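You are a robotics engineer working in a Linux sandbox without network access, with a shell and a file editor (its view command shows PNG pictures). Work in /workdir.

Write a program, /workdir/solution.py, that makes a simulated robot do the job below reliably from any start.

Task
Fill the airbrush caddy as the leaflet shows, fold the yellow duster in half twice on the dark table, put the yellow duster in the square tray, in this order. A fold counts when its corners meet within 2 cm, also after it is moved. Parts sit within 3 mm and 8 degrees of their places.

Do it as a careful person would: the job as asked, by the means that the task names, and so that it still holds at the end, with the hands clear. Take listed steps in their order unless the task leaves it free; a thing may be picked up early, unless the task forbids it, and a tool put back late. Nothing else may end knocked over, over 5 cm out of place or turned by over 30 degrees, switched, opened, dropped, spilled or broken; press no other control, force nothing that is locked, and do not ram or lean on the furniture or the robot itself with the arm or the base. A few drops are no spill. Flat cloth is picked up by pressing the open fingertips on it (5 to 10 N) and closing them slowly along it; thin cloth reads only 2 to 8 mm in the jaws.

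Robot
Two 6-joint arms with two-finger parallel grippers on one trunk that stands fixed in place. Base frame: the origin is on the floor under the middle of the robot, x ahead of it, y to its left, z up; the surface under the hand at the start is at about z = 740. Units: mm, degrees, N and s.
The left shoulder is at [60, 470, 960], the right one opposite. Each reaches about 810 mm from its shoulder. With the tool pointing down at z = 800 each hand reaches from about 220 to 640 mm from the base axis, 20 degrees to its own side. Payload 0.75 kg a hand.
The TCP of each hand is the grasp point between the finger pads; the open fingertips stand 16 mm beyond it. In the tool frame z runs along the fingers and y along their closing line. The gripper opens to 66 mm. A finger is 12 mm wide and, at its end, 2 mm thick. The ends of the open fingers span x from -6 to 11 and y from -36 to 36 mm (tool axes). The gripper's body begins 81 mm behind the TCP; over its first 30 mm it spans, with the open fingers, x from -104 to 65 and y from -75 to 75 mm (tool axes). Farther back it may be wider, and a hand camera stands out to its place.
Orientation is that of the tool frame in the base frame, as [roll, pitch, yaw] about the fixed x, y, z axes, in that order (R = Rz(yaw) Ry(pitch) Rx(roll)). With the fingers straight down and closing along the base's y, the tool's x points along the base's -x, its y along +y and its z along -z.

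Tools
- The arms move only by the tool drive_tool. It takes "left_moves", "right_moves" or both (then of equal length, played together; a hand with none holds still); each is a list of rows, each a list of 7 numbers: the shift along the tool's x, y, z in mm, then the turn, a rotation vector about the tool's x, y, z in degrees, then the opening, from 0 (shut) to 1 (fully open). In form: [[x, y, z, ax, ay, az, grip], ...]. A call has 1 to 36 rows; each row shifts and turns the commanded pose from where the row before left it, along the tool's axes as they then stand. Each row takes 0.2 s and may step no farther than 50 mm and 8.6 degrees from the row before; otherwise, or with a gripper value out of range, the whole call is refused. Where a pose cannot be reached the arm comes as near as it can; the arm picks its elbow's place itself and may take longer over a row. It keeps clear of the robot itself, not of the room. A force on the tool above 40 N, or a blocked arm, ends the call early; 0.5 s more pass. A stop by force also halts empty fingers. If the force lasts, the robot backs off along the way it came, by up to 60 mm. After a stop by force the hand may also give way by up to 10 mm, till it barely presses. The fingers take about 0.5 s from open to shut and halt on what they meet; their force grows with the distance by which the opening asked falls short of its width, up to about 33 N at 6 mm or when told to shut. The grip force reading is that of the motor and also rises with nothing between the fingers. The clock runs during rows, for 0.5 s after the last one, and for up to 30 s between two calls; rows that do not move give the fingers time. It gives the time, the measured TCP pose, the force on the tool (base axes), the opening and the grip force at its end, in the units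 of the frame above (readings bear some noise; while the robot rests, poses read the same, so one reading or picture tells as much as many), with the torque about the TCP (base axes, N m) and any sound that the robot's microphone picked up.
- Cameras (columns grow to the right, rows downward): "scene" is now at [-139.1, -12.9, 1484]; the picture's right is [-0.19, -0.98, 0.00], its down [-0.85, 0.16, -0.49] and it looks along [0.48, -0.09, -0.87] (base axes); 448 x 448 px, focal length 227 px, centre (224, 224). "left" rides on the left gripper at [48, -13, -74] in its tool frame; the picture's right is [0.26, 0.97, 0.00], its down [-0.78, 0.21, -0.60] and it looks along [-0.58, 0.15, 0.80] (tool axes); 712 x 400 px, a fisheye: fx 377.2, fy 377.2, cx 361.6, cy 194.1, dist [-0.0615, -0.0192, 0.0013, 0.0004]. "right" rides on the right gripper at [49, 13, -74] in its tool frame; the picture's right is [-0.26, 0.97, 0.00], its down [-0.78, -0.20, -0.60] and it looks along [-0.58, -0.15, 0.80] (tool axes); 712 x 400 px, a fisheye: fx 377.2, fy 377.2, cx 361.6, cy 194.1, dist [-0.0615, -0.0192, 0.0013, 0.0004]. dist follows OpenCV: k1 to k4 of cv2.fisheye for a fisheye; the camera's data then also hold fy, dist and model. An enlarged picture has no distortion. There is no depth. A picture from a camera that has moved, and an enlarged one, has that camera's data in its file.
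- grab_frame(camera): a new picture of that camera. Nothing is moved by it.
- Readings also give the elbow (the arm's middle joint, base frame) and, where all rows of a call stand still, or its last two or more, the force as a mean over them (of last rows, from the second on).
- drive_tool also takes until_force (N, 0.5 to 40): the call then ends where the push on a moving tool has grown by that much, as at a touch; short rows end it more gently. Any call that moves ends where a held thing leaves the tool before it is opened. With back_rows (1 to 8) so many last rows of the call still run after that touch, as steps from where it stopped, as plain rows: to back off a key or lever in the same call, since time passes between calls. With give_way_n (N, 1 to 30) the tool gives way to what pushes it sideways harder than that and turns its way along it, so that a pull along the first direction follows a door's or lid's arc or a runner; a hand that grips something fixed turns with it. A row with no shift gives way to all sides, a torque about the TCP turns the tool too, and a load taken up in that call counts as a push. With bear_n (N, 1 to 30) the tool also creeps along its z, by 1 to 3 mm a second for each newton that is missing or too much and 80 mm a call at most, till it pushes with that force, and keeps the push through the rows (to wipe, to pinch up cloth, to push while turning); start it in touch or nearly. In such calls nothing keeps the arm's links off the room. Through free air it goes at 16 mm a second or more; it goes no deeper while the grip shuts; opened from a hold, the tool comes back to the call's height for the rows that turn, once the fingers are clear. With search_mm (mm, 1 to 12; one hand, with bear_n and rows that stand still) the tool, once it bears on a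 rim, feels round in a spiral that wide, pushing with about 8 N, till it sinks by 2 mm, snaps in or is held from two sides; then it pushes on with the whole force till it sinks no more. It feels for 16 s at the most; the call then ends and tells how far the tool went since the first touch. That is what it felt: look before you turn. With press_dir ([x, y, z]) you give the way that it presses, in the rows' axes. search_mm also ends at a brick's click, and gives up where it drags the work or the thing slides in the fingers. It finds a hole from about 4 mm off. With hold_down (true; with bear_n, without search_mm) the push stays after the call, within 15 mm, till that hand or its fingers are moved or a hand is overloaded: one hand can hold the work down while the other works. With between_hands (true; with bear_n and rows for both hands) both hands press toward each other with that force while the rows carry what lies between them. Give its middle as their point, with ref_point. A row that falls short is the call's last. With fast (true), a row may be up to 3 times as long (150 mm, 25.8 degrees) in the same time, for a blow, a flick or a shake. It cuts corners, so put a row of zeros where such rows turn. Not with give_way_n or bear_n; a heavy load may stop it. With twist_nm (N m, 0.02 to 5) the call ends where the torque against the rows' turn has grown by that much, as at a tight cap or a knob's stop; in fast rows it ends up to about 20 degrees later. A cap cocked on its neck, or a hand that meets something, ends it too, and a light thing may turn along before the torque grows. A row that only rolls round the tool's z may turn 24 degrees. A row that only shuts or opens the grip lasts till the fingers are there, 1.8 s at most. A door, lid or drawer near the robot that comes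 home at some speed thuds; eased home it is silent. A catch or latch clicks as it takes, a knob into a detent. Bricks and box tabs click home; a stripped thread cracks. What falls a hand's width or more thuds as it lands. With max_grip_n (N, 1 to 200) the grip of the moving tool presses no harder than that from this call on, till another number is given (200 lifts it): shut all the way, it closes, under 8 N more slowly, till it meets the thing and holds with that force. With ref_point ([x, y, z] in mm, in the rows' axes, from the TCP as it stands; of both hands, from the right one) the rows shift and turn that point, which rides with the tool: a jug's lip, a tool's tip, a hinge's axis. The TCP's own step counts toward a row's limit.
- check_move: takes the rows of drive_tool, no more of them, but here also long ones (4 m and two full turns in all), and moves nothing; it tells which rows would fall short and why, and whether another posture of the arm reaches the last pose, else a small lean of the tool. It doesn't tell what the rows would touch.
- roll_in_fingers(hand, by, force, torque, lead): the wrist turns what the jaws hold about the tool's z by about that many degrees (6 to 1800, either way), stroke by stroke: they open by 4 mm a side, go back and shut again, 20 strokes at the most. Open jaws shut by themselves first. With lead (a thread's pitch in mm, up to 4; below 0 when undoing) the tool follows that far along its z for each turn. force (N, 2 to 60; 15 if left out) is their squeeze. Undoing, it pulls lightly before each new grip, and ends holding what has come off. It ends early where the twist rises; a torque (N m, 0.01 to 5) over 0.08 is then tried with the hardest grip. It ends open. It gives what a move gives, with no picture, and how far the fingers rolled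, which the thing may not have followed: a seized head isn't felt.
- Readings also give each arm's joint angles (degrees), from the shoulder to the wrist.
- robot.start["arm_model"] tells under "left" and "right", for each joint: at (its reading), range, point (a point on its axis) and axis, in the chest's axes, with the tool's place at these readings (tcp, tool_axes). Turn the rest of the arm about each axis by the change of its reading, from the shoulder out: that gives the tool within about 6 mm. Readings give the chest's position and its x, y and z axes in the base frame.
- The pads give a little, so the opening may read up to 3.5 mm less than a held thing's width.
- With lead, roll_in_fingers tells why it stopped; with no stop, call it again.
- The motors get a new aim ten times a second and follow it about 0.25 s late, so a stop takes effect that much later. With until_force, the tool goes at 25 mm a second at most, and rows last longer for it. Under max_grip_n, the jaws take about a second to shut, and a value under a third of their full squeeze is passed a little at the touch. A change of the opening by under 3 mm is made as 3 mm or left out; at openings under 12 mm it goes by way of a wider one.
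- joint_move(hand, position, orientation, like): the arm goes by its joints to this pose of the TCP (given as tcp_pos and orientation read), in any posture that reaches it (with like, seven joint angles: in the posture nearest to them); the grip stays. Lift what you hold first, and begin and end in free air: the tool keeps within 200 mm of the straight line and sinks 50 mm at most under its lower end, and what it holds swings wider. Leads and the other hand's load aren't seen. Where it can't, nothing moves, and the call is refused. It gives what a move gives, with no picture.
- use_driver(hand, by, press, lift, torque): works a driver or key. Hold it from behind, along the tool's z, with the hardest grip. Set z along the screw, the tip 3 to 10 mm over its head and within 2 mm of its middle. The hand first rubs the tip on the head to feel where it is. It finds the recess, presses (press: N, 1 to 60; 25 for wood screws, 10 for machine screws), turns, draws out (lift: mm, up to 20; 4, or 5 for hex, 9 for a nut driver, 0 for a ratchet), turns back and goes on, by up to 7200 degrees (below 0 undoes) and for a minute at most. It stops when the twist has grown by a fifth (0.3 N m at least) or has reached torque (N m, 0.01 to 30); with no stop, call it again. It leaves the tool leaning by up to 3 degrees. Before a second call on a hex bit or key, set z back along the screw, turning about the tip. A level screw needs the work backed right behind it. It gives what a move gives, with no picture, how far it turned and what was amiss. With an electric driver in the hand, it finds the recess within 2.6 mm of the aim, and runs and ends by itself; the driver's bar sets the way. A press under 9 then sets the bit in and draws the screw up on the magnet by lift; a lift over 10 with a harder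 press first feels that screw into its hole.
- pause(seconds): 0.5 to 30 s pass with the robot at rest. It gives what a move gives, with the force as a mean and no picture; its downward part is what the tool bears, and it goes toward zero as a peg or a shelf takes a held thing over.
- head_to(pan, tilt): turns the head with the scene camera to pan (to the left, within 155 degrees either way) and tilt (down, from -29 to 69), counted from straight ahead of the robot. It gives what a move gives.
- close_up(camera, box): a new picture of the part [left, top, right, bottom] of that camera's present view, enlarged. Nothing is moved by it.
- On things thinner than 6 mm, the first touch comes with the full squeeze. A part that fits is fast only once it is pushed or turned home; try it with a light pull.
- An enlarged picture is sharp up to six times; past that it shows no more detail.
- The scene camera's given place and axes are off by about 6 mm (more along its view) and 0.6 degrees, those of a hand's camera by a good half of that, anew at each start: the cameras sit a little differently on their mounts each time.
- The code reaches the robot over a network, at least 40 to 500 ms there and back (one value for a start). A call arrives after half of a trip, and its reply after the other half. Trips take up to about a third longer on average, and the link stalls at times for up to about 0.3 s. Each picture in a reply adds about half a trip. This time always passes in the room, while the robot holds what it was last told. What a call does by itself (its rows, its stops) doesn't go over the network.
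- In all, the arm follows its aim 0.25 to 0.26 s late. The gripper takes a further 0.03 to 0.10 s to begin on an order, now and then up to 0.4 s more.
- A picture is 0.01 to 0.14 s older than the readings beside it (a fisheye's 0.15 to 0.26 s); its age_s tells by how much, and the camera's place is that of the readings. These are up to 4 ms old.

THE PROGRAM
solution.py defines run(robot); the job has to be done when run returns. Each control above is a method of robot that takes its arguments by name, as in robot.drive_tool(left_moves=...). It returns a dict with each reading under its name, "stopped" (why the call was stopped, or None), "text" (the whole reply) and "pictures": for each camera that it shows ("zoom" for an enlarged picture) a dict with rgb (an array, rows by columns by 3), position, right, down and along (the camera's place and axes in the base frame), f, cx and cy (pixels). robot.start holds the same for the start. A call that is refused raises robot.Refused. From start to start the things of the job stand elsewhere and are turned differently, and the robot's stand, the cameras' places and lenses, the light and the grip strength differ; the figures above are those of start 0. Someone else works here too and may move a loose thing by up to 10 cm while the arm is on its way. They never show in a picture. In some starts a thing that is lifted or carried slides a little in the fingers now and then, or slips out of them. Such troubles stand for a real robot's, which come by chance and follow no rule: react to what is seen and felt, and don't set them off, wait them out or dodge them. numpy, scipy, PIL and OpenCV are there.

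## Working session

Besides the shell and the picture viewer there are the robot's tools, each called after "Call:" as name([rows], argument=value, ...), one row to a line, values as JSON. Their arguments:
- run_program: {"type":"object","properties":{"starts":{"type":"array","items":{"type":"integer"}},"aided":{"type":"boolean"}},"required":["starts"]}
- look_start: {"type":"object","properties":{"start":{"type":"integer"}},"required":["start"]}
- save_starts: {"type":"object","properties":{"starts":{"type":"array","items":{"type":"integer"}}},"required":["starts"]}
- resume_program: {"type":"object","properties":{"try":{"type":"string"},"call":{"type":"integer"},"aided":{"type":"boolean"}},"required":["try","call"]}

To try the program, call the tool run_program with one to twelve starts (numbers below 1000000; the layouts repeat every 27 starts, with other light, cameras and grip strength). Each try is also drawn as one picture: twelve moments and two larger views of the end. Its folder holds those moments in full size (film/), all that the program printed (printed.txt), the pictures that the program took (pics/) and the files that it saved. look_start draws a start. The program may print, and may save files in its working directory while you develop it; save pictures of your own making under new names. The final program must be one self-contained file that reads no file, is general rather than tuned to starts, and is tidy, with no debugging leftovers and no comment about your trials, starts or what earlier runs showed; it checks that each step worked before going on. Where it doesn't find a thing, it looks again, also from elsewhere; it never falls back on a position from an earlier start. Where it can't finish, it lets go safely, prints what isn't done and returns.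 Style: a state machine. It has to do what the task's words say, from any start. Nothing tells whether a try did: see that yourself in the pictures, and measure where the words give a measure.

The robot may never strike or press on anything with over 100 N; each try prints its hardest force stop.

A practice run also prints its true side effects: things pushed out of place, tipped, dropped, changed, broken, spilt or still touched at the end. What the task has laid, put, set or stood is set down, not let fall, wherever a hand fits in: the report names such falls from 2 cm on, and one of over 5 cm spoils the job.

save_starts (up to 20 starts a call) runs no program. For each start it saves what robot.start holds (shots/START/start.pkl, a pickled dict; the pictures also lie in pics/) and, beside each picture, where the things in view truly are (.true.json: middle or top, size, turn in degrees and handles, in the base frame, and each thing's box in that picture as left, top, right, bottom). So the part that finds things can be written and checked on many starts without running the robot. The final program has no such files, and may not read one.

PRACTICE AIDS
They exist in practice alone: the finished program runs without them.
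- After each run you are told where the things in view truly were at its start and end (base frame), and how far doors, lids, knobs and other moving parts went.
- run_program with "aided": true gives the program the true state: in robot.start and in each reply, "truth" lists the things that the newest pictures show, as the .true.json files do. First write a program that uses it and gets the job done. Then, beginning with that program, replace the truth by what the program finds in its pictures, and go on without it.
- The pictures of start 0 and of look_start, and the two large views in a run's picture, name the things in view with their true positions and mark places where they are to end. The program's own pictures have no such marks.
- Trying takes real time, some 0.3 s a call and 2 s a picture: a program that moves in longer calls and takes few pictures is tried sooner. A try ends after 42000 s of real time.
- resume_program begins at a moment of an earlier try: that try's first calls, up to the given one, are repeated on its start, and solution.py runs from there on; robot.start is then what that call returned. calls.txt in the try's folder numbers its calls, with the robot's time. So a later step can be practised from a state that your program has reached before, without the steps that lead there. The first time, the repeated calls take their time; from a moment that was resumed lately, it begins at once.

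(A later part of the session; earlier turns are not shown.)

```bash
cd /workdir/dev; grep -v "  search" ../runs/050_start20596/notes.txt | awk -F'[][ ]' '$2>=112 && $2<=156' | cut -c1-250; cat ../src/50_plan.py
```

```text
[112 336s]   line 0.1 -0.37 3.09 [ 0.29  0.74  0.72  0.01 -0.2   0.06]
[112 336s] over hole 0 0.1 -0.04 3.09 0.29
[113 338s] entered 8.16 [ 1.21 -0.85 -8.16] [-4.9  1.9  1.8]
[114 339s] bottom -0.45 [-0.62  0.69  0.45] [ 5.7 -1.8  7.6]
[117 344s]   merit 1.2 [0.76 0.83 0.12] [ 4.83 -0.08 -0.04]
[117 344s] STATE recheck
[117 344s] RESULT small colour cup [0.66 0.31] True
[117 344s] STATE fill
[117 344s] PLAN large colour cup left True 5.4 26.0 [ 0.1  -0.51 -0.86] [548.19 295.92 759.  ] [ 41.44  63.35  45.59  28.16  46.93 126.38] [ 30.03  59.68  49.6  -24.06  87.48 -55.96]
[120 356s]   merit 1.36 [0.95 0.6  0.02] [ 5.08 -0.08 -0.04]
[122 357s]   merit 1.39 [0.95 0.63 0.01] [ 5.18 -0.08 -0.04]
[123 359s] at grasp 1.62 [-0.75 -0.38 -0.2 ]
[124 362s] closed 25.2 26.0 23.1
[125 365s] STOPPED stopped in row 9 (left hand): the held thing left the tool; the commanded pose is now the measured one
[125 365s] TROUBLE fill the move was stopped: stopped in row 9 (left hand): the held thing left the tool; the commanded pose is now the measured one
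[125 365s] STATE free_hands
[126 366s] RESULT large colour cup None None
[126 366s] STATE survey
[135 375s]   found cleaner bottle [422.82 384.21 756.5 ] [0.06 1.   0.05] 1.19 [0.76 0.93 0.01] rival 0.83
[135 375s]   found nozzle pot [260.31 334.11 749.93] [-0.93  0.37 -0.04] 1.14 [0.71 0.82 0.02] rival 1.13
[135 375s]   found large colour cup [548.76 -25.78 755.22] [-0.01  0.02  1.  ] 0.67 [0.44 0.94 0.42] rival 0.65
[135 375s] FIND 9 of 9 [] 19 s
[135 375s] STATE fill
[137 401s]   examined large colour cup 0.77 0.76 [551.1  -24.44 753.27   1.     0.02  -0.03] [547.6  -24.48 753.42  -1.    -0.01   0.04]
[139 409s]   examined large colour cup 0.84 0.71 [552.23 -22.49 753.23   1.     0.01  -0.03] [547.6  -24.48 753.42  -1.    -0.01   0.04]
[141 419s]   examined large colour cup 0.91 0.67 [551.16 -26.6  753.2    1.     0.01  -0.03] [547.6  -24.48 753.42  -1.    -0.01   0.04]
[141 419s] TROUBLE fill no way to take the large colour cup
[141 419s] STATE free_hands
[141 419s] RESULT large colour cup [323.2   91.86] True
[141 419s] STATE survey
[149 438s]   found cleaner bottle [422.88 384.19 756.39] [0.06 1.   0.05] 1.18 [0.74 0.93 0.01] rival 0.89
[149 438s]   found nozzle pot [260.34 334.11 749.93] [-0.93  0.37 -0.04] 1.14 [0.71 0.82 0.02] rival 1.13
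[149 438s]   found large colour cup [548.61 -25.87 755.19] [-0.01  0.02  1.  ] 0.67 [0.43 0.94 0.41] rival 0.66
[149 438s] FIND 9 of 9 [] 20 s
[149 438s] STATE fill
[151 466s]   examined large colour cup 0.77 0.74 [551.46 -24.86 753.26   1.     0.02  -0.03] [547.91 -24.88 753.44  -1.    -0.01   0.04]
[153 474s]   examined large colour cup 0.84 0.72 [552.42 -22.89 753.22   1.     0.02  -0.03] [547.91 -24.88 753.44  -1.    -0.01   0.04]
[155 484s]   examined large colour cup 0.91 0.68 [551.03 -26.68 753.22   1.     0.01  -0.03] [547.12 -18.83 754.6    0.     0.97  -0.23]
[155 484s] TROUBLE fill no way to take the large colour cup
[155 484s] STATE free_hands
[155 484s] RESULT large colour cup [323.28  91.92] True
[155 484s] STATE survey


# ---------------------------------------------------------------- planning

class World:
    """What is known of the table and the things on it."""

    def __init__(self, caddy):
        self.parts, self.duster, self.tray = {}, None, None
        self.disproved = []     # names and places of matches that a closer look did not bear out
        self.set_caddy(caddy)

    def set_caddy(self, caddy, leaflet=-168):
        self.caddy = Thing('caddy', CADDY, caddy, spread(0.15, 0.08))
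        self.board = Thing('board', BOARD, caddy @ BOARD_FROM_CADDY)
        self.table = Thing('table', Block((-2000, -2000, 0), (2000, 2000, TABLE_Z)), np.eye(4))
        self.table_edge, self.board_edge, self.leaflet = caddy[0, 3] - 297, caddy[1, 3] - 151, leaflet
        # The hands stay off the wall behind the caddy, the leaflet stand beside it and the robot's own base.
        self.walls = [Thing('wall', Block((175, -2000, -10), (900, 2000, 900)), caddy),
                      Thing('leaflet', Block((0, -640, -20), (200, leaflet + 13, 305)), caddy @ pose(turn(Y * 22), (14, 0, -10))),
                      Thing('robot', Block((-500, -2000, 0), (176, 2000, 890)), np.eye(4))]

    @property
    def floors(self):
        """What things may stand on."""
        return [self.table, self.board, self.caddy] + ([self.tray] if self.tray else [])

    def place(self, name):
        """The pose of a part when it is in the caddy."""
        if name == 'airbrush':
            return self.caddy.T @ Caddy.GROOVE
        return self.caddy.T @ pose(position=(*KIT[name][2], Caddy.FLOOR))

    def error(self, part):
        """Distance and angle of a part from its place."""
        placed = part.at(self.place(part.name))
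        return norm(part.middle - placed.middle), apart(part, placed)

    def fits(self, part):
        off, turned = self.error(part)
        return off < 2.7 and turned < 6

    def reachable(self, points):
        """Whether points are over the open table tops."""
        x, y, _ = np.moveaxis(carry(inverse(self.caddy.T), points), -1, 0)
        return (x > -300) & (x < np.where(y > self.leaflet, 170, 25))

    def others(self, name=None):
        return [part for part in self.parts.values() if part.name != name]

    def clearance(self, poses, cloud, skip=None, off_walls=0):
        """Least distance of a cloud in the tool frame from everything, for each pose.
        The fingertips may come three times as near to what things stand on."""
        points = (cloud @ np.swapaxes(poses[:, :3, :3], 1, 2) + poses[:, None, :3, 3]).reshape(-1, 3)
        gap = np.full(len(points), 40.0)
        low = np.flatnonzero(points[:, 2] < TABLE_Z + 130)
        for thing in self.floors:
            gap[low] = np.minimum(gap[low], thing.distance(points[low]))
        gap *= np.tile(np.where(abs(cloud[:, 2] - Fingers.TIP + 4) < 7, 3, 1), len(poses))
        for thing in self.others(skip):
            near = low[((points[low] - thing.middle) ** 2).sum(1) < (thing.shape.reach + 30) ** 2]
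            gap[near] = np.minimum(gap[near], thing.distance(points[near]))
        for thing in self.walls:
            gap[thing.distance(points) < off_walls] = -1
        return gap.reshape(len(poses), -1).min(1)

    def has_room(self, part):
        """Whether a part would lie flat at its pose, with room round it."""
        points = carry(part.T, part.shape.surface(8)[0])
        on_board = self.board.distance(points * (1, 1, 0) + Z * (BOARD_Z - 5)) < 0
        return on_board.all() == on_board.any() and all(other.distance(points).min() > 14 for other in self.others(part.name) + [self.caddy])

    def free_spots(self, skip):
        """Roomy places on the board, or failing that on the duster, to put a part down for a new grip."""
        grid = np.stack(np.meshgrid(np.arange(-140, 0, 20), np.arange(-120, 121, 20), 0), -1).reshape(-1, 3)
        spots = [(point, 0) for point in carry(self.board.T, grid)]
        if self.duster is not None:
            middle = self.duster.middle
            spots += [(middle + (x, y, 0), 3) for x in range(-90, 91, 30) for y in range(-90, 91, 30)]
        points = np.array([point for point, _ in spots])
        room = np.min([thing.distance(points + 15 * Z) for thing in self.others(skip) + [self.caddy]], 0)
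        chosen = []
        for index in np.argsort([extra * 30 - min(gap, 70) for gap, (_, extra) in zip(room, spots)]):
            if room[index] > 32 and all(norm(points[index] - other) > 75 for other, _ in chosen):
                chosen.append(spots[index])
        return chosen


PLAY = 8.0      # how much wider than a part the fingers open
PAD = np.array([3.5, 0, Fingers.TIP - 3.7])     # the point of the pads that a part's axis runs through
HAND_CAMERA = np.array([48.0, 0, -74])
OVER_GROOVE = 3.7       # the fingertips are on the caddy before the airbrush is at the bottom of its groove


def hand_cloud(arm, opening):
    return np.vstack([Fingers(opening).points(), hand_points(arm.side)])


def load_cloud(arm, opening=0):
    """Points on a hand and on what it holds."""
    cloud = hand_cloud(arm, max(arm.opening, opening))
    return cloud if arm.held is None else np.vstack([cloud, carry(arm.held.T, arm.held.shape.surface(9)[0])])


class Holds:
    """The ways to hold a part, or only a given one: tool poses in its frame, widths and costs."""

    def __init__(self, shape, only=None):
        self.spins = np.array([pose(turn(Z * spin)) for spin in range(0, 1 if shape is AIRBRUSH else 360, 10)])
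        if only:
            self.T, self.width, self.cost = only[0][None], np.array([only[1]]), np.zeros(1)
            return
        if shape is AIRBRUSH:
            leans, rolls = range(40, 141, 10), range(0, 360, 10)
            grips = [(BARREL_AXIS, 6.3, height, extra) for height, extra in ((-11, 0), (2, 0.3), (-28, 1.5), (36, 2))]
            grips.append((shifted(VALVE_AXIS, -Z * 1.6), 5.5, 20, 2.5))      # to roll it over from its other side
            options = [(grip, roll, side * lean) for grip in grips[:4] for roll in rolls for lean in leans for side in (1, -1)]
            options += [(grips[4], roll, lean) for roll in (-90, 90) for lean in range(-180, 180, 4)]
        else:
            shoulder = shape.z[shape.r > shape.radius - 0.3].max()
            grips = [(np.eye(4), shape.radius, shoulder - below, extra) for below, extra in ((8, 0), (4, 0.5), (14, 0.3))]
            if shape.height > shoulder + 15:
                grips.append((np.eye(4), 8.2, shoulder + 10, 3))
            leans = (0, 8, 16, 24, 32, 38, 43, 47, 51, 55, 60, 67, 78, 90)
            options = [(grip, 0, lean) for grip in grips for lean in sorted({*leans, *np.negative(leans)})]
        T = np.array([axis @ pose(pointing(roll, lean), Z * height) @ pose(position=-PAD)
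                      for (axis, _, height, _), roll, lean in options])
        width, cost = np.array([(2 * grip[1], grip[3]) for grip, _, _ in options]).T
        clouds = {w: np.vstack([Fingers(w + PLAY).points(), hand_points(1), hand_points(-1)]) for w in set(width)}
        free = np.array([shape.distance(carry(tool, clouds[w])).min() > 2 for tool, w in zip(T, width)])
        if shape is not AIRBRUSH and shape.height < 35:
            # Seen from straight above, a short part does not show how it leans.
            sight = unit(T[:, :3, :3] @ HAND_CAMERA + T[:, :3, 3] - shape.middle)
            cost = cost + 2.5 * np.clip((sight[:, 2] - np.cos(20 * RAD)) / 0.04, 0, 1)
        self.T, self.width, self.cost = T[free], width[free], cost[free]


def posture_cost(arm, poses):
    """How awkward tool poses are for the arm; infinite where it can't take them."""
    q = arm.calibration.joints(poses)
    margin = arm.margin(q)
    cost = (np.maximum(1 - margin / (20, 6, 10, 40, 14, 14), 0) ** 2).sum(-1) * 3
    cost += (q[..., 3] / 110) ** 2 + (q[..., 5] / 170) ** 2 + (np.maximum(48 - q[..., 2], 0) / 16) ** 2
    return np.where(margin.min(-1) > 0, cost, np.inf)


def best_tools(world, arm, part, holds, wanted, needs_view):
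    """For each wanted hold of a part at its pose: the least cost and the tool pose that has it."""
    poses = part.T @ holds.spins[:, None] @ holds.T[None]
    lean = np.arccos(np.clip(-poses[..., 2, 2], -1, 1)) / RAD
    camera_dip = -np.arcsin(np.clip(poses[..., 2, 0], -1, 1)) / RAD
    askew = np.arcsin(np.clip(abs(poses[..., 2, 1]), 0, 1)) / RAD
    cost = (lean / 40) ** 2 + (askew / 8) ** 2 + needs_view * np.minimum(np.maximum(camera_dip - 12, 0) / 8, 3) ** 2
    cost[(lean > 72) | (askew > 40) | ~wanted] = np.inf
    open_ = np.isfinite(cost)
    cost[open_] += posture_cost(arm, poses[open_]) + 0.3 * posture_cost(arm, shifted(poses[open_], Z * 85))
    for width in set(holds.width):
        open_ = np.isfinite(cost) & (holds.width == width)
        if open_.any():
            gap = world.clearance(poses[open_], hand_cloud(arm, width + PLAY), part.name, 10)
            cost[open_] += np.where(gap > 2.5, np.maximum(10 - gap, 0) ** 2 / 8, np.inf)
    best, columns = cost.argmin(0), np.arange(len(holds.T))
    return cost[best, columns], poses[best, columns]


class Move:
    """One arm takes a part with one hold from where it is to a goal."""

    def __init__(self, cost, arm, part, width, pick, goal, place, final):
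        self.cost, self.arm, self.part, self.width = cost, arm, part, width
        self.pick, self.goal, self.place, self.final = pick, goal, place, final


class Planner:
    """Chooses the next move for a part: into its place, or to a spot from where that is easier."""
    DETOUR = 7.0

    def __init__(self, world, arms):
        self.world, self.arms, self.holds = world, arms, {}
        self.random = np.random.default_rng(0)

    def rests(self, part, spot, as_it_lies=False):
        """Poses in which a part may rest at a spot, each with the poses to let go at and their costs."""
        if as_it_lies:
            attitudes = [turn(Z * heading) @ part.T[:3, :3] for heading in range(0, 360, 30)]
            rests = [pose(rotation, spot - rotation @ part.shape.middle) for rotation in attitudes]
            sunk = spot[2] - carry(rests[0], part.shape.surface(3)[0])[:, 2].min()
            rests = [shifted(T, Z * sunk) for T in rests]
            return [(T, [(T, 0)]) for T in rests if self.world.has_room(part.at(T))]
        if part.shape is AIRBRUSH:
            flat = [pose(turn(Z * heading), spot + Z * BARREL.radius) for heading in range(30, 390, 30)]
            return [(T, [(self.rolled(T, roll), roll / 25) for roll in (0, 25, 50, 68)]) for T in flat if self.world.has_room(part.at(T))]
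        return [(pose(position=spot), [(pose(position=spot), 0)])]

    @staticmethod
    def rolled(T, roll):
        """The airbrush with its valve raised; let go so, it rolls back by itself."""
        trigger = 16 * np.sin(roll * RAD) + 4 * np.cos(roll * RAD)
        return shifted(T, Z * max(trigger - BARREL.radius, 0)) @ pose(turn(X * roll))

    def goal(self, part):
        return shifted(self.world.place(part.name), Z * OVER_GROOVE * (part.shape is AIRBRUSH))

    def next_move(self, part, failures):
        world, goal = self.world, self.goal(part)
        if part.name not in self.holds:
            self.holds[part.name] = Holds(part.shape)
        holds = self.holds[part.name]
        every = np.ones(len(holds.T), bool)
        hold_cost = holds.cost + self.random.uniform(0, 1.5 * failures, len(holds.T))
        picks = {arm: best_tools(world, arm, part, holds, every, True) for arm in self.arms}
        places = {arm: best_tools(world, arm, part.at(goal), holds, every, True) for arm in self.arms}

        def cheapest(arm, target, placing, extra, final):
            total = picks[arm][0] + placing[0] + hold_cost + extra + (arm is not self.arms[0])
            k = total.argmin()
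            return Move(total[k], arm, part, holds.width[k], picks[arm][1][k], target, placing[1][k], final)

        def onward(arm, rest):
            """What the move after this one costs: into the caddy, or a roll of the airbrush onto its other side."""
            placing = places[arm][0]
            if part.shape is AIRBRUSH and rest[2, 2] < 0:
                over = self.rolled(pose(turn(Z * bearing(rest[:3, 0])), rest[:3, 3]), 68)
                placing = best_tools(world, arm, part.at(over), holds, every, False)[0] + self.DETOUR
            return (best_tools(world, arm, part.at(rest), holds, np.isfinite(placing), True)[0] + placing + holds.cost).min()

        best = min((cheapest(arm, goal, places[arm], 0, True) for arm in self.arms), key=lambda move: move.cost)
        floor = self.DETOUR + min(cost.min() for cost, _ in picks.values()) + min(cost.min() for cost, _ in places.values())
        lying = part.T[2, 2] < (-0.9 if part.shape is AIRBRUSH else 0.3)
        for as_it_lies, (spot, spot_cost) in itertools.product((False, True)[:1 + lying], world.free_spots(part.name)):
            for rest, releases in self.rests(part, spot, as_it_lies):
                if floor + spot_cost + 1.5 + 12 * as_it_lies > best.cost:
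                    continue
                ahead = self.DETOUR + spot_cost + min(onward(arm, rest) for arm in self.arms)
                for arm, (release, extra) in itertools.product(self.arms, releases):
                    placing = best_tools(world, arm, part.at(release), holds, picks[arm][0] + ahead + extra < best.cost, False)
                    best = min(best, cheapest(arm, release, placing, ahead + extra, False), key=lambda move: move.cost)
        if not np.isfinite(best.cost):
            raise Trouble(f'no way to take the {part.name}')
        return best

    def rid(self, arm, may_place):
        """A move that puts what the arm already holds into its place, or else down at a free spot."""
        held, tool = arm.held, arm.T
        hold = Holds(held.shape, (inverse(held.T), arm.opening + 1))
        options = [(self.goal(held), 0, True)] * may_place
        for as_it_lies, (spot, spot_cost) in itertools.product((False, True), self.world.free_spots(held.name)):
            options += [(release, self.DETOUR + spot_cost + extra + 15 * as_it_lies, False)
                        for _, releases in self.rests(held.at(tool @ held.T), spot, as_it_lies) for release, extra in releases]
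        best = Move(np.inf, *[None] * 7)
        for goal, extra, final in options:
            if extra < best.cost:
                (cost,), (place,) = best_tools(self.world, arm, held.at(goal), hold, np.ones(1, bool), final)
                best = min(best, Move(cost + extra, arm, held, hold.width[0], None, goal, place, final), key=lambda move: move.cost)
        if not np.isfinite(best.cost):
            raise Trouble(f'no place to put the {held.name} down')
        return best


def raised(T, height):
    return shifted(T, Z * np.maximum(height - T[..., 2, 3], 0)[..., None])


def travel_route(world, arm, goal, opening, margin=12):
    """Up, across and down to a pose, as low as there is room for the hand and its load."""
    start, calibration, cloud = arm.T, arm.calibration, load_cloud(arm, opening)
    heights = np.arange(min(start[2, 3], goal[2, 3]), 1150, 15)
    for height, pull in sorted(itertools.product(heights, (0, 60, 130)), key=lambda way: way[0] + 0.7 * way[1]):
        a, b = raised(start, height), raised(goal, height)
        qa, qb = calibration.joints(a), calibration.joints(b)
        if min(arm.margin(qa).min(), arm.margin(qb).min()) < -1.4:
            continue
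        count = max(row_count(a, b, 0.9), int(abs(qb - qa).max() / 5.5) + 2, pull // 10)

        def across(share):
            poses = raised(calibration.tool(qa + (qb - qa) * share[:, None]), height)
            homeward = unit((arm.chain.shoulder - poses[:, :3, 3]) * (1, 1, 0))
            return shifted(poses, homeward * pull * np.sin(np.pi * share)[:, None])

        fine = across(np.linspace(0, 1, 3 * count))
        if arm.margin(calibration.joints(fine)).min() > -1.4 and world.clearance(fine, cloud).min() > margin:
            up = straight(start, a, 0.45) if a[2, 3] > start[2, 3] + 0.5 else fine[:0]
            down = straight(b, goal) if b[2, 3] > goal[2, 3] + 0.5 else fine[:0]
            return arm.route(np.concatenate([up, across(eased(count)), down])), len(up)
    raise Trouble('no free way for the hand')


def travel(world, arm, goal, opening=None, margin=12):
    """Go to a pose over everything; the fingers take their new opening on the way across."""
    now = arm.grip * arm.WIDEST
    opening = now if opening is None else opening
    route, rising = travel_route(world, arm, goal, opening, margin)
    if not arm.aim_known:
        if rising:
            arm.follow(route[:rising], free=False)
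        arm.jump(route[rising - 1] if rising else arm.q)
        route, rising = route[rising:], 0
    arm.follow(route, np.where(np.arange(len(route)) < rising, now, opening))


def clear_above(world, arm, T, cloud, skip=None, least=25):
    """The lowest pose straight above T where a cloud has room."""
    poses = shifted(np.tile(T, (14, 1, 1)), np.outer(least + 8 * np.arange(14), Z))
    return poses[np.argmax(np.r_[world.clearance(poses, cloud, skip)[:-1] > 14, True])]


def viewpoint(world, arm, target, distance, heading, lean=0, room=50):
    """A tool pose from which the hand camera sees a target, as near to the wished one as the arm allows."""
    options = np.array(list(itertools.product(range(-180, 180, 15), range(-50, 51, 10), (1, 1.25, 1.6, 2.1))))
    poses = np.tile(np.eye(4), (len(options), 1, 1))
    poses[:, :3, :3] = hinge(Z, options[:, 0]) @ hinge(-Y, options[:, 1]) @ pointing(0)
    sight = unit((-0.36, 0.12 * arm.side, 0.93)) * distance * options[:, 2:] + arm.calibration.mount[:3, 3]
    poses[:, :3, 3] = target - (poses[:, :3, :3] @ sight[..., None])[..., 0]
    cost = (posture_cost(arm, poses) + (wrap(options[:, 0] - heading) / 30) ** 2 + ((options[:, 1] - lean) / 20) ** 2
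            + 6 * (options[:, 2] - 1))
    cost[poses[:, 2, 3] < TABLE_Z + 95 + room] = np.inf
    order = np.argsort(cost)[:min(300, np.isfinite(cost).sum())]
    if len(order):
        order = order[world.clearance(poses[order], hand_cloud(arm, arm.WIDEST)) > min(room, 35)]
    if not len(order):
        raise Trouble('no pose to look from')
    return poses[order[0]]
```

```bash
cd /workdir/dev; ls ../runs/050_start20512/ov | awk -F_ '$1>=254 && $1<=276' | tr '\n' ' '; echo; ls ../runs/050_start20596/ov | awk -F_ '$1>=120 && $1<=142' | tr '\n' ' '; cat ov.py; python - <<'EOF'
import cv2,glob,numpy as np
fs=[f for f in sorted(glob.glob('../runs/050_start20512/ov/*')) if 256<=int(f.split('/')[-1][:3])<=275]+[f for f in sorted(glob.glob('../runs/050_start20596/ov/*')) if 122<=int(f.split('/')[-1][:3])<=141]
ims=[]
for f in fs:
    im=cv2.resize(cv2.imread(f),(470,470)); cv2.putText(im,f.split('/')[-1][:7],(5,20),0,0.6,(0,255,0),2); ims.append(im)
while len(ims)%4: ims.append(ims[0]*0)
cv2.imwrite('a.png',np.vstack([np.hstack(ims[i:i+4]) for i in range(0,len(ims),4)]))
EOF
```

```text
254_125.jpg 254_126.jpg 256_127.jpg 256_128.jpg 267_129.jpg 267_130.jpg 267_130.pkl 269_131.jpg 269_132.jpg 269_133.jpg 269_134.jpg 269_135.jpg 269_136.jpg 269_137.jpg 269_138.jpg 269_139.jpg 269_140.jpg 269_141.jpg 269_142.jpg 269_143.jpg 269_144.jpg 269_145.jpg 269_146.jpg 269_147.jpg 269_148.jpg 269_149.jpg 269_150.jpg 271_151.jpg 271_152.jpg 271_153.jpg 271_154.jpg 271_155.jpg 271_156.jpg 271_157.jpg 271_158.jpg 271_159.jpg 271_160.jpg 271_161.jpg 271_162.jpg 271_163.jpg 271_164.jpg 271_165.jpg 271_166.jpg 271_167.jpg 271_168.jpg 271_169.jpg 271_170.jpg 271_171.jpg 271_172.jpg 273_173.jpg 273_174.jpg 273_175.jpg 273_176.jpg 273_177.jpg 273_178.jpg 273_179.jpg 273_180.jpg 273_181.jpg 273_182.jpg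 273_183.jpg 273_184.jpg 273_185.jpg 273_186.jpg 273_187.jpg 273_188.jpg 273_189.jpg 273_190.jpg 273_191.jpg 273_192.jpg 273_193.jpg 273_194.jpg 275_195.jpg 
120_125.jpg 122_126.jpg 135_127.jpg 135_128.jpg 135_128.pkl 137_129.jpg 137_130.jpg 137_131.jpg 137_132.jpg 137_133.jpg 137_134.jpg 137_135.jpg 137_136.jpg 137_137.jpg 137_138.jpg 137_139.jpg 137_140.jpg 137_141.jpg 137_142.jpg 137_143.jpg 137_144.jpg 137_145.jpg 137_146.jpg 137_147.jpg 137_148.jpg 139_149.jpg 139_150.jpg 139_151.jpg 139_152.jpg 139_153.jpg 139_154.jpg 139_155.jpg 139_156.jpg 139_157.jpg 139_158.jpg 139_159.jpg 139_160.jpg 139_161.jpg 139_162.jpg 139_163.jpg 139_164.jpg 139_165.jpg 139_166.jpg 139_167.jpg 139_168.jpg 139_169.jpg 139_170.jpg 141_171.jpg 141_172.jpg 141_173.jpg 141_174.jpg 141_175.jpg 141_176.jpg 141_177.jpg 141_178.jpg 141_179.jpg 141_180.jpg 141_181.jpg 141_182.jpg 141_183.jpg 141_184.jpg 141_185.jpg 141_186.jpg 141_187.jpg 141_188.jpg 141_189.jpg 141_190.jpg 141_191.jpg 141_192.jpg import sys,glob,cv2,numpy as np
# usage: ov.py size run:pattern ...
size=int(sys.argv[1]); ims=[]
for a in sys.argv[2:]:
    r,pats=a.split(':')
    for p in pats.split(','):
        for f in sorted(glob.glob(f'/workdir/runs/{r}/ov/*{p}*.jpg')): ims.append(cv2.resize(cv2.imread(f),(size,size),interpolation=cv2.INTER_AREA))
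cols=min(len(ims),2000//size); ims+=[ims[0]*0]*(-len(ims)%cols)
cv2.imwrite('/workdir/dev/a.png',np.vstack([np.hstack(ims[i:i+cols]) for i in range(0,len(ims),cols)]))Traceback (most recent call last):
  File "<stdin>", line 5, in <module>
cv2.error: OpenCV(4.12.0) /io/opencv/modules/imgproc/src/resize.cpp:4208: error: (-215:Assertion failed) !ssize.empty() in function 'resize'
```

View /workdir/dev/a.png

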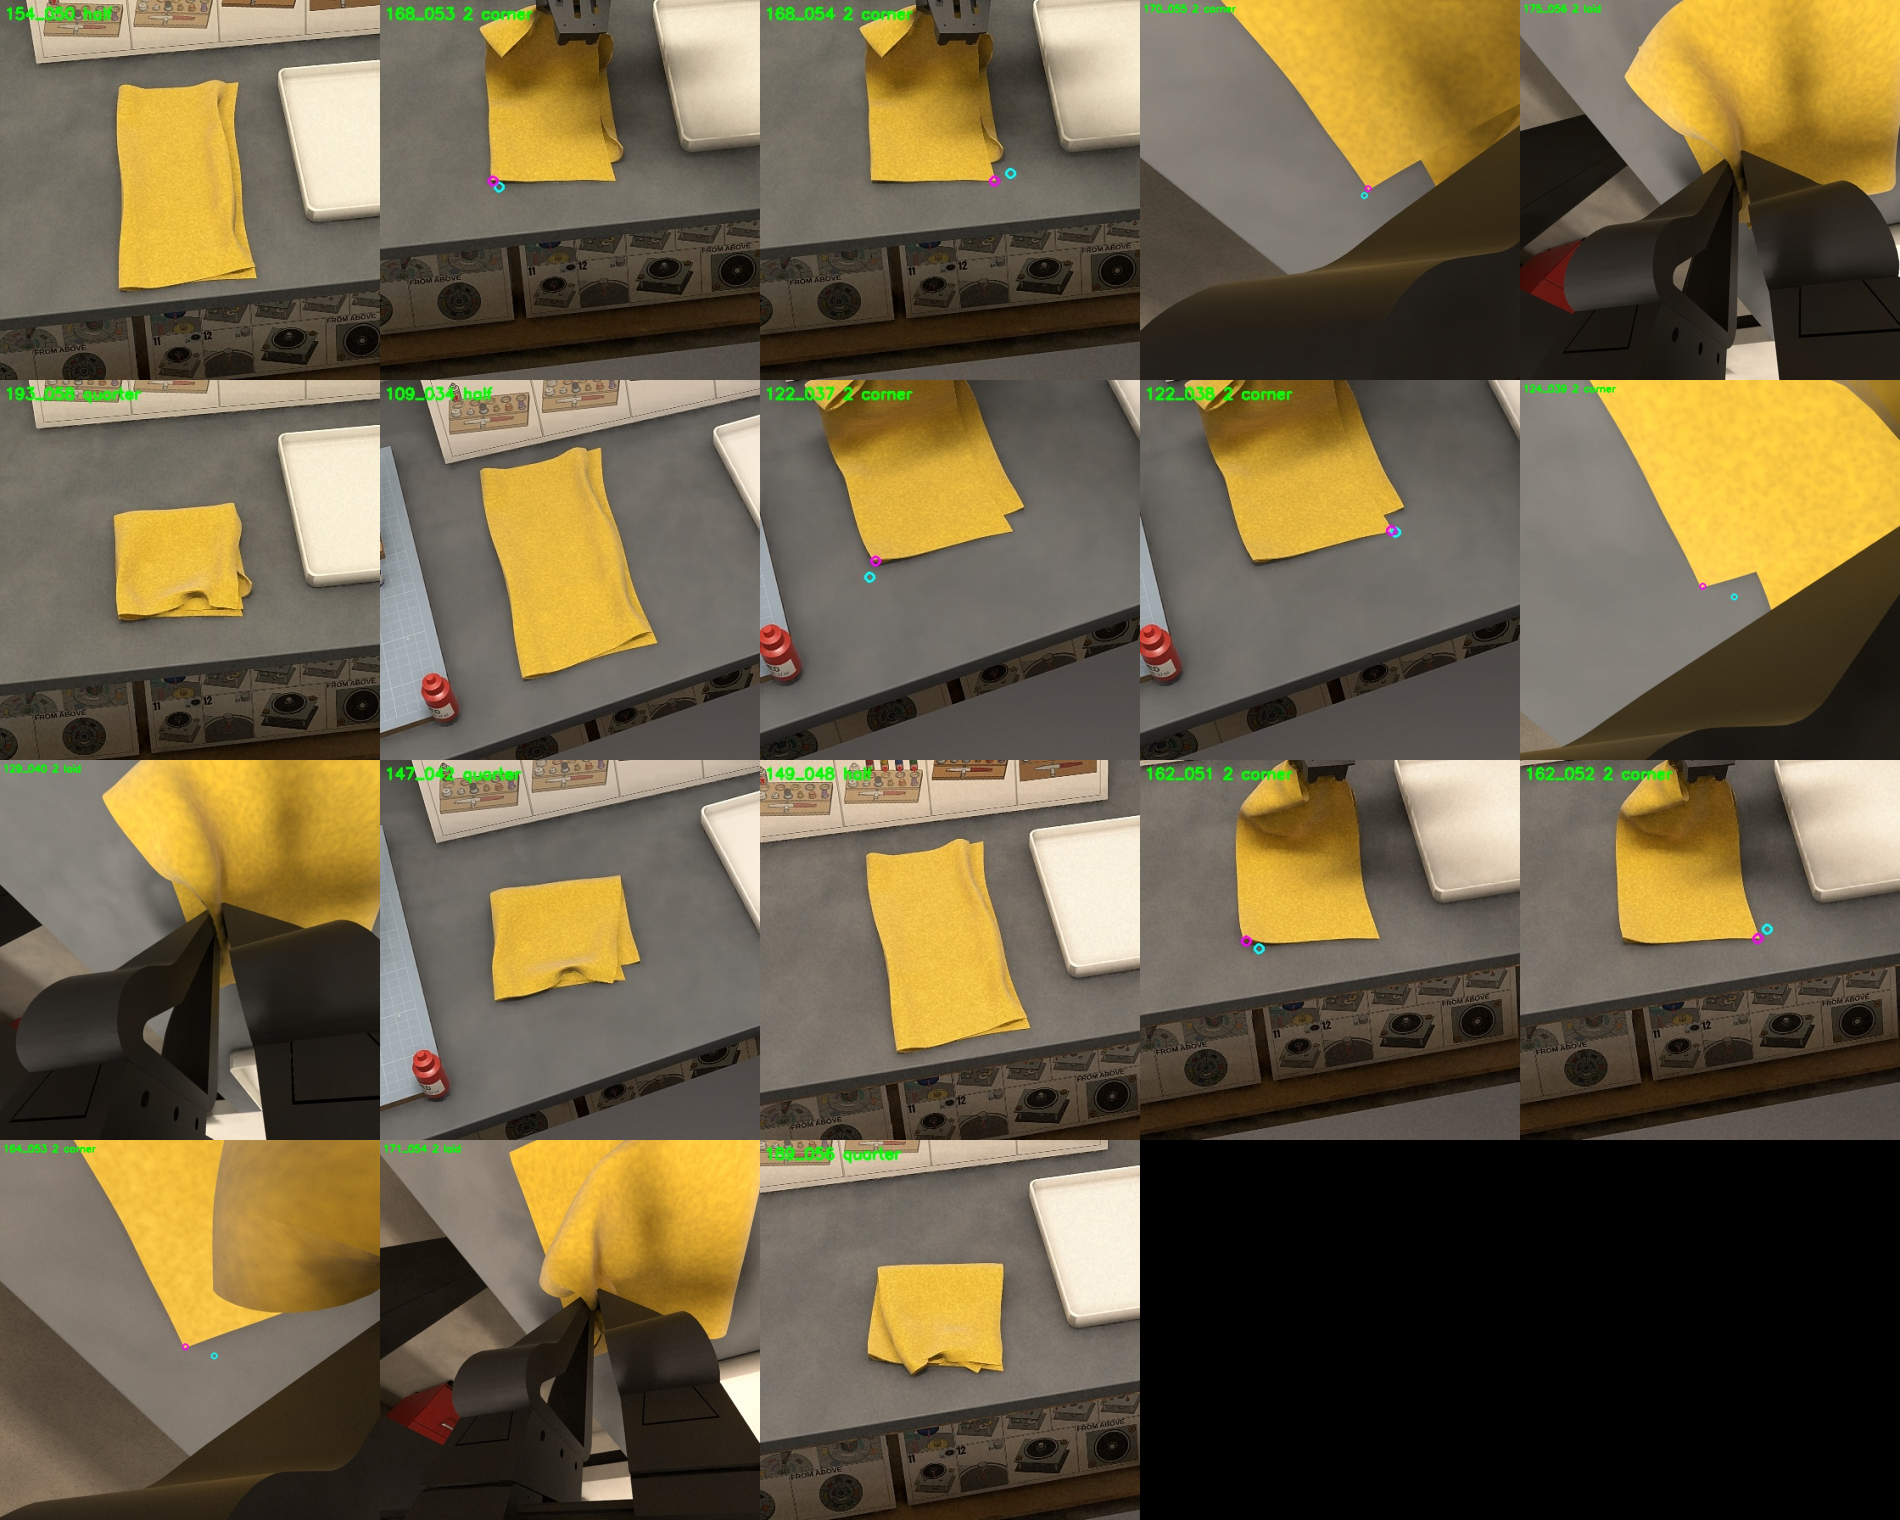

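```bash
cd /workdir/dev; python ov.py 400 050_start20512:256_128,267_130,269_131,271_151,273_173,275_195 050_start20596:122_126,135_128,137_129,141_171
```

```text
(no output)
```

View /workdir/dev/a.png

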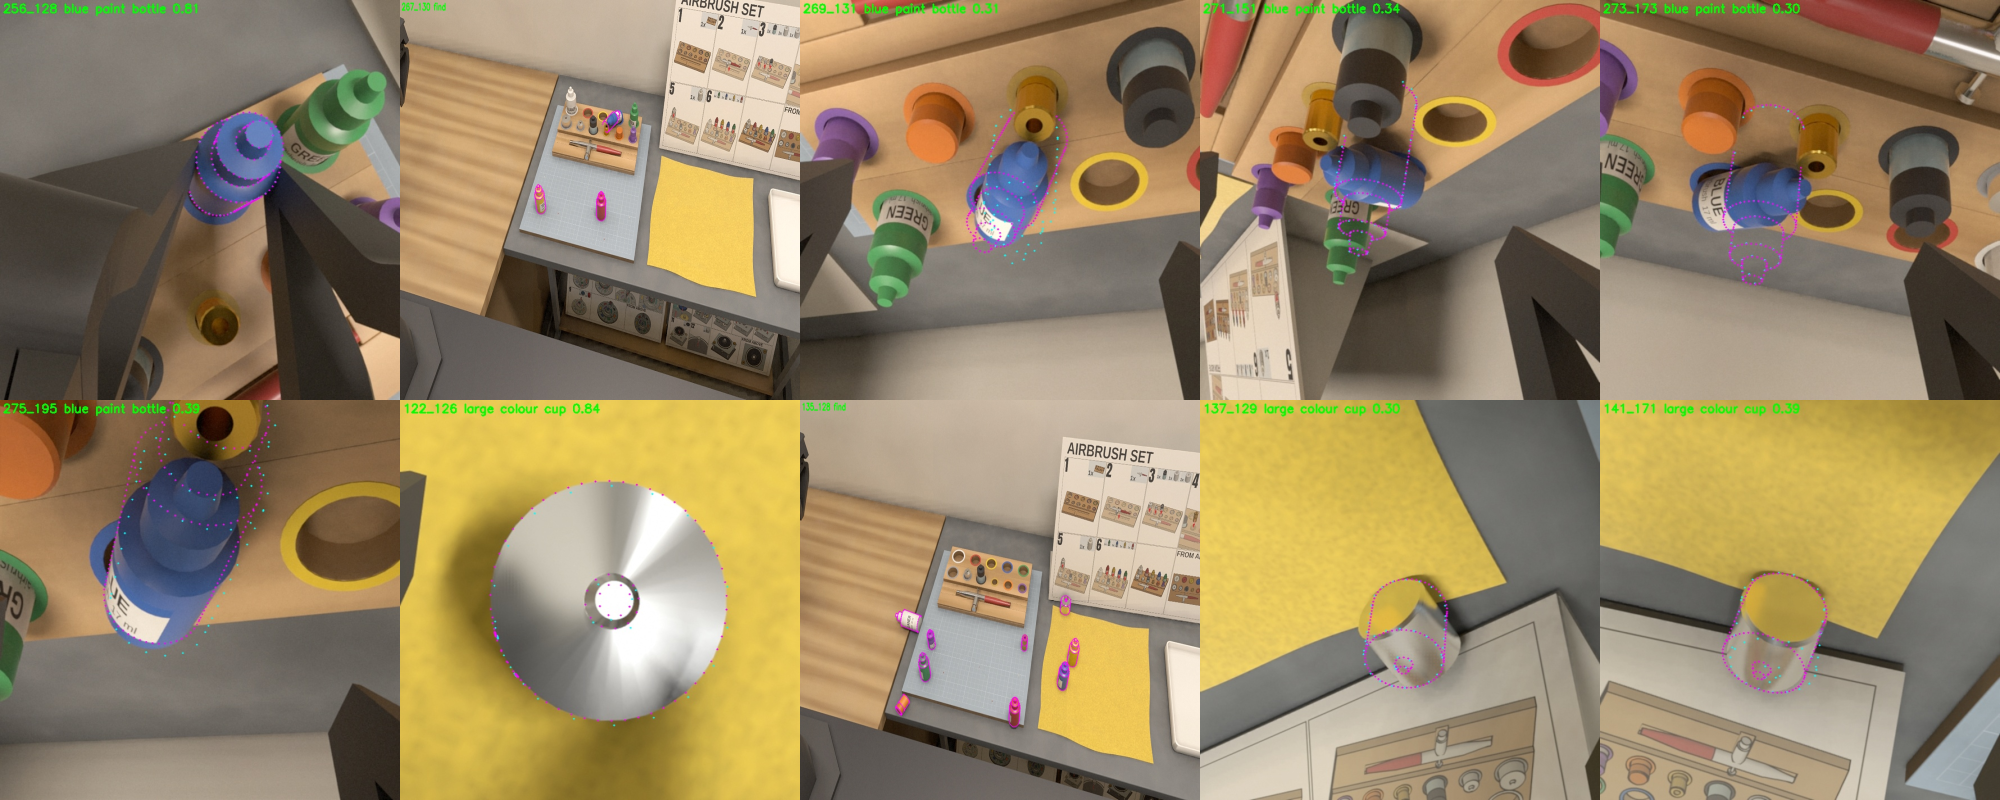

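```bash
cd /workdir; sed -n 1,331p src/35_scene.py | grep -n "^def \|^class " ; grep -n "^def \|^class \|    def " src/30_vision.py; awk '/^def attitudes/,/^class Cloth/' src/35_scene.py | head -270
```

```text
5:class Head:
74:def find_caddy(view):
102:def board_tones(view, world):
112:def balance(view, reference):
120:def leaflet_edge(view, caddy):
128:def attitudes(shape):
136:def lowered(world, thing, eye):
146:def wobble(world, thing):
158:def merit_of(view, thing, others=()):
165:def oddness(world, thing):
171:def leans_on_nothing(world, thing):
179:def end_for_end(thing):
185:def apart(a, b):
190:def right_way_up(view, thing, others=()):
211:class Finder:
291:class Flat:
301:def yellow_outline(view, low, high, height):
317:def cloth_rim(view, near, reach=50):
322:def cloth_corner(view, near, outward, reach=50):
5:def camera_pose(picture):
10:def tones(rgb):
38:def density(image, material):
43:class Colours(dict):
46:    def __init__(self, image):
51:    def yellowness(self):
55:    def __missing__(self, material):
66:def sample(image, uv):
72:class View:
77:    def __init__(self, rgb, f, centre, T, hand=None):
84:    def eye(self):
87:    def project(self, points):
91:    def ray(self, uv):
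95:    def on_plane(self, uv, height):
99:    def scale(self, point):
103:    def covers(self, uv, margin=3):
106:    def from_above(self, low, high, height, step):
112:    def visible(self, points, things):
129:    def outline(self, thing, others=(), step=None):
136:    def coloured(self, thing, others=(), step=3.5):
145:    def colour_match(self, thing, others=()):
160:    def edge_match(self, thing, others=()):
171:    def trace(self, T, points, tangents):
177:    def nearest_edges(self, uv, normals, reach):
193:class Patch:
196:    def __init__(self, view, uv, half, scale):
211:    def slide(self, maps, uv, reach):
221:    def edge_score(self, uv, normals, reach):
225:    def colour_score(self, uv, materials, reach):
228:    def shifts(self, score):
233:def peaks(score, apart, count):
239:def picture_jacobian(view, T, points):
248:def follow_shift(view, T, points, shift, doubt):
258:class Fit:
261:    def __init__(self, T, information, found, count):
265:def fit(thing, views, doubt, others=(), start=None, reaches=(5, 3.5, 2.5, 2, 1.5)):
293:def surprise(A, B, doubt):
299:def align(thing, view, doubt, reach, others, trials, fine):
322:def search(thing, view, doubt, others=(), enough=0):
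def attitudes(shape):
    """Rotations in which a part may be found, each with a cost for being unusual."""
    if shape is AIRBRUSH:
        return [(turn(Z * heading) @ turn(X * roll), 0.02) for heading in range(0, 360, 6) for roll in (0, 180)]
    return [(np.eye(3), 0)] + [(turn(Z * heading) @ turn(Y * tilt), cost)
                               for tilt, step, cost in ((24, 45, 0.08), (90, 15, 0.08)) for heading in range(0, 360, step)]


def lowered(world, thing, eye):
    """A thing moved along the line of sight to where it rests on something."""
    way = (thing.middle - eye) / (eye[2] - thing.middle[2])
    points = carry(thing.T, thing.shape.surface(4)[0])
    drops = points[:, 2].min() - TABLE_Z - np.arange(0, 40, 0.5)
    gaps = np.min([floor.distance(points + drops[:, None, None] * way).min(1) for floor in world.floors], 0)
    first = np.argmax(gaps > -1.5)
    return thing.at(shifted(thing.T, way * drops[first + np.argmax(np.minimum(gaps[first:first + 4], -0.1))]))


def wobble(world, thing):
    """How many mm a thing is from standing steadily on what lies under it."""
    points = carry(thing.T, thing.shape.surface(3)[0])
    gaps = np.min([floor.distance(points) for floor in world.floors], 0)
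    weight = carry(thing.T, VALVE_AXIS[:3, 3] + Y * 12 if thing.shape is AIRBRUSH else thing.shape.middle)
    for gap in range(1, 12):
        feet = points[gaps < gap, :2].astype(np.float32)
        if len(feet) > 2 and cv2.pointPolygonTest(cv2.convexHull(feet), tuple(weight[:2]), False) >= 0:
            break
    return gap


def merit_of(view, thing, others=()):
    """How well a thing at a pose explains a view: about 1 where it is right."""
    inside, around = view.colour_match(thing, others)
    thing.why = (view.edge_match(thing, others), inside, around)  # dev
    return view.edge_match(thing, others) + 0.7 * (min(inside, 0.75) - around)


def oddness(world, thing):
    """What it takes from a match's merit that the thing is not at rest, is on the caddy or is out of the work area."""
    return (0.025 * max(wobble(world, thing) - 2, 0) + 0.15 * (world.caddy.distance(thing.middle - 25 * Z) < 0)
            + (not world.reachable(thing.middle)))


def leans_on_nothing(world, thing):
    """Whether a round part is neither upright nor lying although the ground under it is level and has no holes."""
    if thing.shape is AIRBRUSH or not 0.3 < abs(thing.T[2, 2]) < 0.975 or world.caddy.distance(thing.middle - 25 * Z) < 0:
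        return False
    points = carry(thing.T, thing.shape.surface(4)[0])
    return np.ptp(points[:, 2] - np.min([floor.distance(points) for floor in world.floors], 0)) < 1


def end_for_end(thing):
    """A round part turned over, with its wide body where it was."""
    body = thing.shape.z[thing.shape.r > thing.shape.radius - 0.1]
    return thing.at(thing.T @ pose(turn(X * 180), Z * (body.min() + body.max())))


def apart(a, b):
    """By what angle two poses of a part differ, other than about its own axis if it is round."""
    return norm(twist_between(a.T, b.T)[3:]) if a.shape is AIRBRUSH else angle(a.T[:3, 2], b.T[:3, 2])


def right_way_up(view, thing, others=()):
    """How much better than end for end a round part fits a view, by the edges in which the two differ."""
    traces = [view.trace(each.T, *view.outline(each, others, 0.5)) for each in (thing, end_for_end(thing))]
    scale, strengths = view.scale(thing.middle), []
    if min(len(uv) for uv, _ in traces) < 10:
        return 0.0
    for (uv, normals), (rival, _) in zip(traces, traces[::-1]):
        own = cKDTree(rival).query(uv)[0] > 1.7 * scale
        if own.sum() < 4:
            strengths.append(0.35)
            continue
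        across = sample(view.sharp, uv[own] + np.arange(-5, 6)[:, None, None] * normals[own] * scale / 4)
        steps = uniform_filter1d(across[4:] - across[:-4], 1 + own.sum() // 4, axis=1)
        slope = norm(steps).max(0)
        strengths.append(np.mean(slope ** 2 / (slope ** 2 + 0.05 ** 2)))
    return strengths[0] - strengths[1]


FAINT_COLOURS = ('black', 'brass', 'steel')


class Finder:
    """Finds loose parts anywhere in a view by their colours and outlines."""

    def __init__(self, view, world):
        self.view, self.world = view, world
        self.shrink = max(1.6 * view.scale(view.on_plane(view.size / 2, BOARD_Z)), 1)
        small = cv2.resize(view.rgb, None, fx=1 / self.shrink, fy=1 / self.shrink, interpolation=cv2.INTER_AREA)
        self.colours = Colours(tones(small) - view.balance)
        uv = (np.dstack(np.indices(small.shape[:2])[::-1]) + 0.5) * self.shrink
        ground = view.on_plane(uv, BOARD_Z + 20)
        self.open = ((world.reachable(ground) | world.reachable(view.on_plane(uv, TABLE_Z)))
                     * np.where(world.caddy.distance(ground - 10 * Z) < 0, 0.4, 1))
        self.sure, self.found = [], []

    def spots(self, material, count):
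        """Places in the picture with a patch of a colour."""
        likeness = self.colours[material]
        score = (cv2.GaussianBlur(likeness, (0, 0), 3) - cv2.GaussianBlur(likeness, (0, 0), 12)) * self.open
        spots = (np.array([cell[::-1] for cell in peaks(score, 8, 40) if score[cell] > 0.04]).reshape(-1, 2) + 0.5) * self.shrink
        return spots[self.view.visible(self.view.on_plane(spots, TABLE_Z - 5), self.sure)][:count] if len(spots) else []

    def matches(self, name, uv, key):
        """The best fits of a part whose key colour is near a pixel, each with its merit."""
        view, shape, reach = self.view, shape_of(name), 17
        centre = view.on_plane(uv, BOARD_Z + 10)
        scale = view.scale(centre)
        patch = Patch(view, uv, (1.6 * shape.reach + reach + 5) * scale, scale)
        points, materials = shape.surface(3)
        anchor, rough = points[materials == key].mean(0), []
        for rotation, cost in attitudes(shape):
            lying_cup = key == 'steel' and rotation[2, 2] < 0.5
            thing = Thing(name, shape, pose(rotation, centre - rotation @ (shape.middle if lying_cup else anchor)))
            score = (cv2.GaussianBlur(patch.edge_score(*view.trace(thing.T, *view.outline(thing)), reach * scale), (0, 0), 1)
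                     + 0.4 * patch.colour_score(*view.coloured(thing), reach * scale))
            cell = peaks(score, 1, 1)[0]
            shift = view.on_plane(uv + patch.shifts(score)[cell], centre[2]) - centre
            rough.append((score[cell] - cost, thing.at(shifted(thing.T, shift)), cost))
        rough.sort(key=lambda match: -match[0])
        fits = [self.refined(thing, cost) for merit, thing, cost in rough[:4] if merit > max(0.3, rough[0][0] - 0.15)]
        if shape is not AIRBRUSH:
            fits += [self.refined(end_for_end(thing), 0.08) for _, thing in fits[:2] if thing.T[2, 2] < 0.5]
        if shape is AIRBRUSH and fits:
            best = max(fits, key=lambda match: match[0])[1]
            rolled = [best.at(best.T @ pose(turn(X * roll))) for roll in range(0, 360, 15)]
            rolled = [thing for thing in rolled if -0.5 < thing.T[2, 1] < 0.75]
            rolled.sort(key=lambda thing: 0.02 * wobble(self.world, lowered(self.world, thing, view.eye)) - merit_of(view, thing))
            fits += [self.refined(thing, 0.02) for thing in rolled[:6]]
        return fits

    def refined(self, thing, cost):
        view = self.view
        doubt = spread([4, 4, 1], 7 if cost else 1.5)
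        found = fit(lowered(self.world, thing, view.eye), [view], doubt, reaches=(7, 5, 3.5, 2.5, 2, 1.5))
        thing = lowered(self.world, thing.at(found.T), view.eye)
        sight = np.r_[unit(thing.middle - view.eye), 0, 0, 0] * (4 if cost else 1)
        thing.plain = not cost
        thing.doubt = (np.linalg.inv(np.linalg.inv(doubt) + found.information / 20) + spread([2, 2, 1], 0.7)
                       + np.outer(sight, sight))
        return merit_of(view, thing, self.sure) - cost - oddness(self.world, thing), thing

    def find(self, names):
        """Give each part the best match that no other part has taken."""
        taken, matches = [part for part in self.world.parts.values() if part.name not in names], []
        self.sure = list(taken)
        for name in sorted(names, key=lambda name: (key_colour(name) in FAINT_COLOURS, -shape_of(name).reach)):
            key = key_colour(name)
            own = [match for uv in self.spots(key, 10 if key in FAINT_COLOURS else 4) for match in self.matches(name, uv, key)]
            self.sure += [thing for merit, thing in sorted(own, key=lambda match: -match[0])[:1] if merit > 1.05 and key != 'steel']
            matches += own
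        found, self.found = {}, matches
        self.all = matches  # dev
        for merit, thing in sorted(matches, key=lambda match: -match[0]):
            core = carry(thing.T, thing.shape.surface(5)[0] * 0.7 + thing.shape.middle * 0.3)
            disproved = any(name == thing.name and norm(spot - thing.middle) < 25 for name, spot in self.world.disproved)
            if merit > (0.85 if disproved else 0.6) and thing.name not in found and all(other.distance(core).min() > 0 for other in taken):
                found[thing.name], thing.merit, thing.plain = thing, merit, thing.plain and merit > 0.85
                taken.append(thing)
        return found


class Flat:
    """A thin thing with a closed outline in its xy plane."""

    def __init__(self, outline):
        self.outline, self.middle, self.reach = outline, outline.mean(0), 0

    def edges(self, eye, step):
        return self.outline, unit(np.roll(self.outline, -2, 0) - np.roll(self.outline, 2, 0))


def yellow_outline(view, low, high, height):
    """The outline of the largest yellow patch in a rectangle at one height, and its area."""
    flat, covered = view.from_above(low, high, height, 1)
    image = tones(cv2.GaussianBlur(flat, (0, 0), 0.8)) - view.balance
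    mask = cv2.morphologyEx(np.uint8(Colours(image).yellowness * covered > 0.5), cv2.MORPH_OPEN, np.ones((3, 3), np.uint8))
    # The sheen on a fold and the line of a hem are less yellow than the rest.
    pale = (image[..., 2] > 0.22) & (image[..., 0] > -0.1)
    mask |= cv2.morphologyEx(mask, cv2.MORPH_CLOSE, np.ones((15, 15), np.uint8)) & pale
    mask |= cv2.morphologyEx(mask, cv2.MORPH_CLOSE, np.ones((7, 7), np.uint8)) & (image[..., 2] > 0.22)
    contours = cv2.findContours(mask, cv2.RETR_EXTERNAL, cv2.CHAIN_APPROX_NONE)[0]
    if not contours or max(map(cv2.contourArea, contours)) < 150:
        raise Trouble('the duster is not seen')
    contour = max(contours, key=cv2.contourArea)
    return np.c_[contour[:, 0, ::-1] + low, np.full(len(contour), height)], cv2.contourArea(contour)


def cloth_rim(view, near, reach=50):
    """The duster's outline round a place."""
    return yellow_outline(view, near[:2] - reach, near[:2] + reach, near[2])[0]


def cloth_corner(view, near, outward, reach=50):
    """The duster's corner that points outward, sought round a place."""
    rim, outward = cloth_rim(view, near, reach), unit(outward)
    along = rim @ outward
    corner = rim[along > along.max() - 1].mean(0) + outward
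    if abs(corner - near).max() > reach - 3 or not view.visible(corner + np.outer((2, 4), outward), []).all():
        raise Trouble("the duster's corner is not seen")
    return corner


class Cloth:
```

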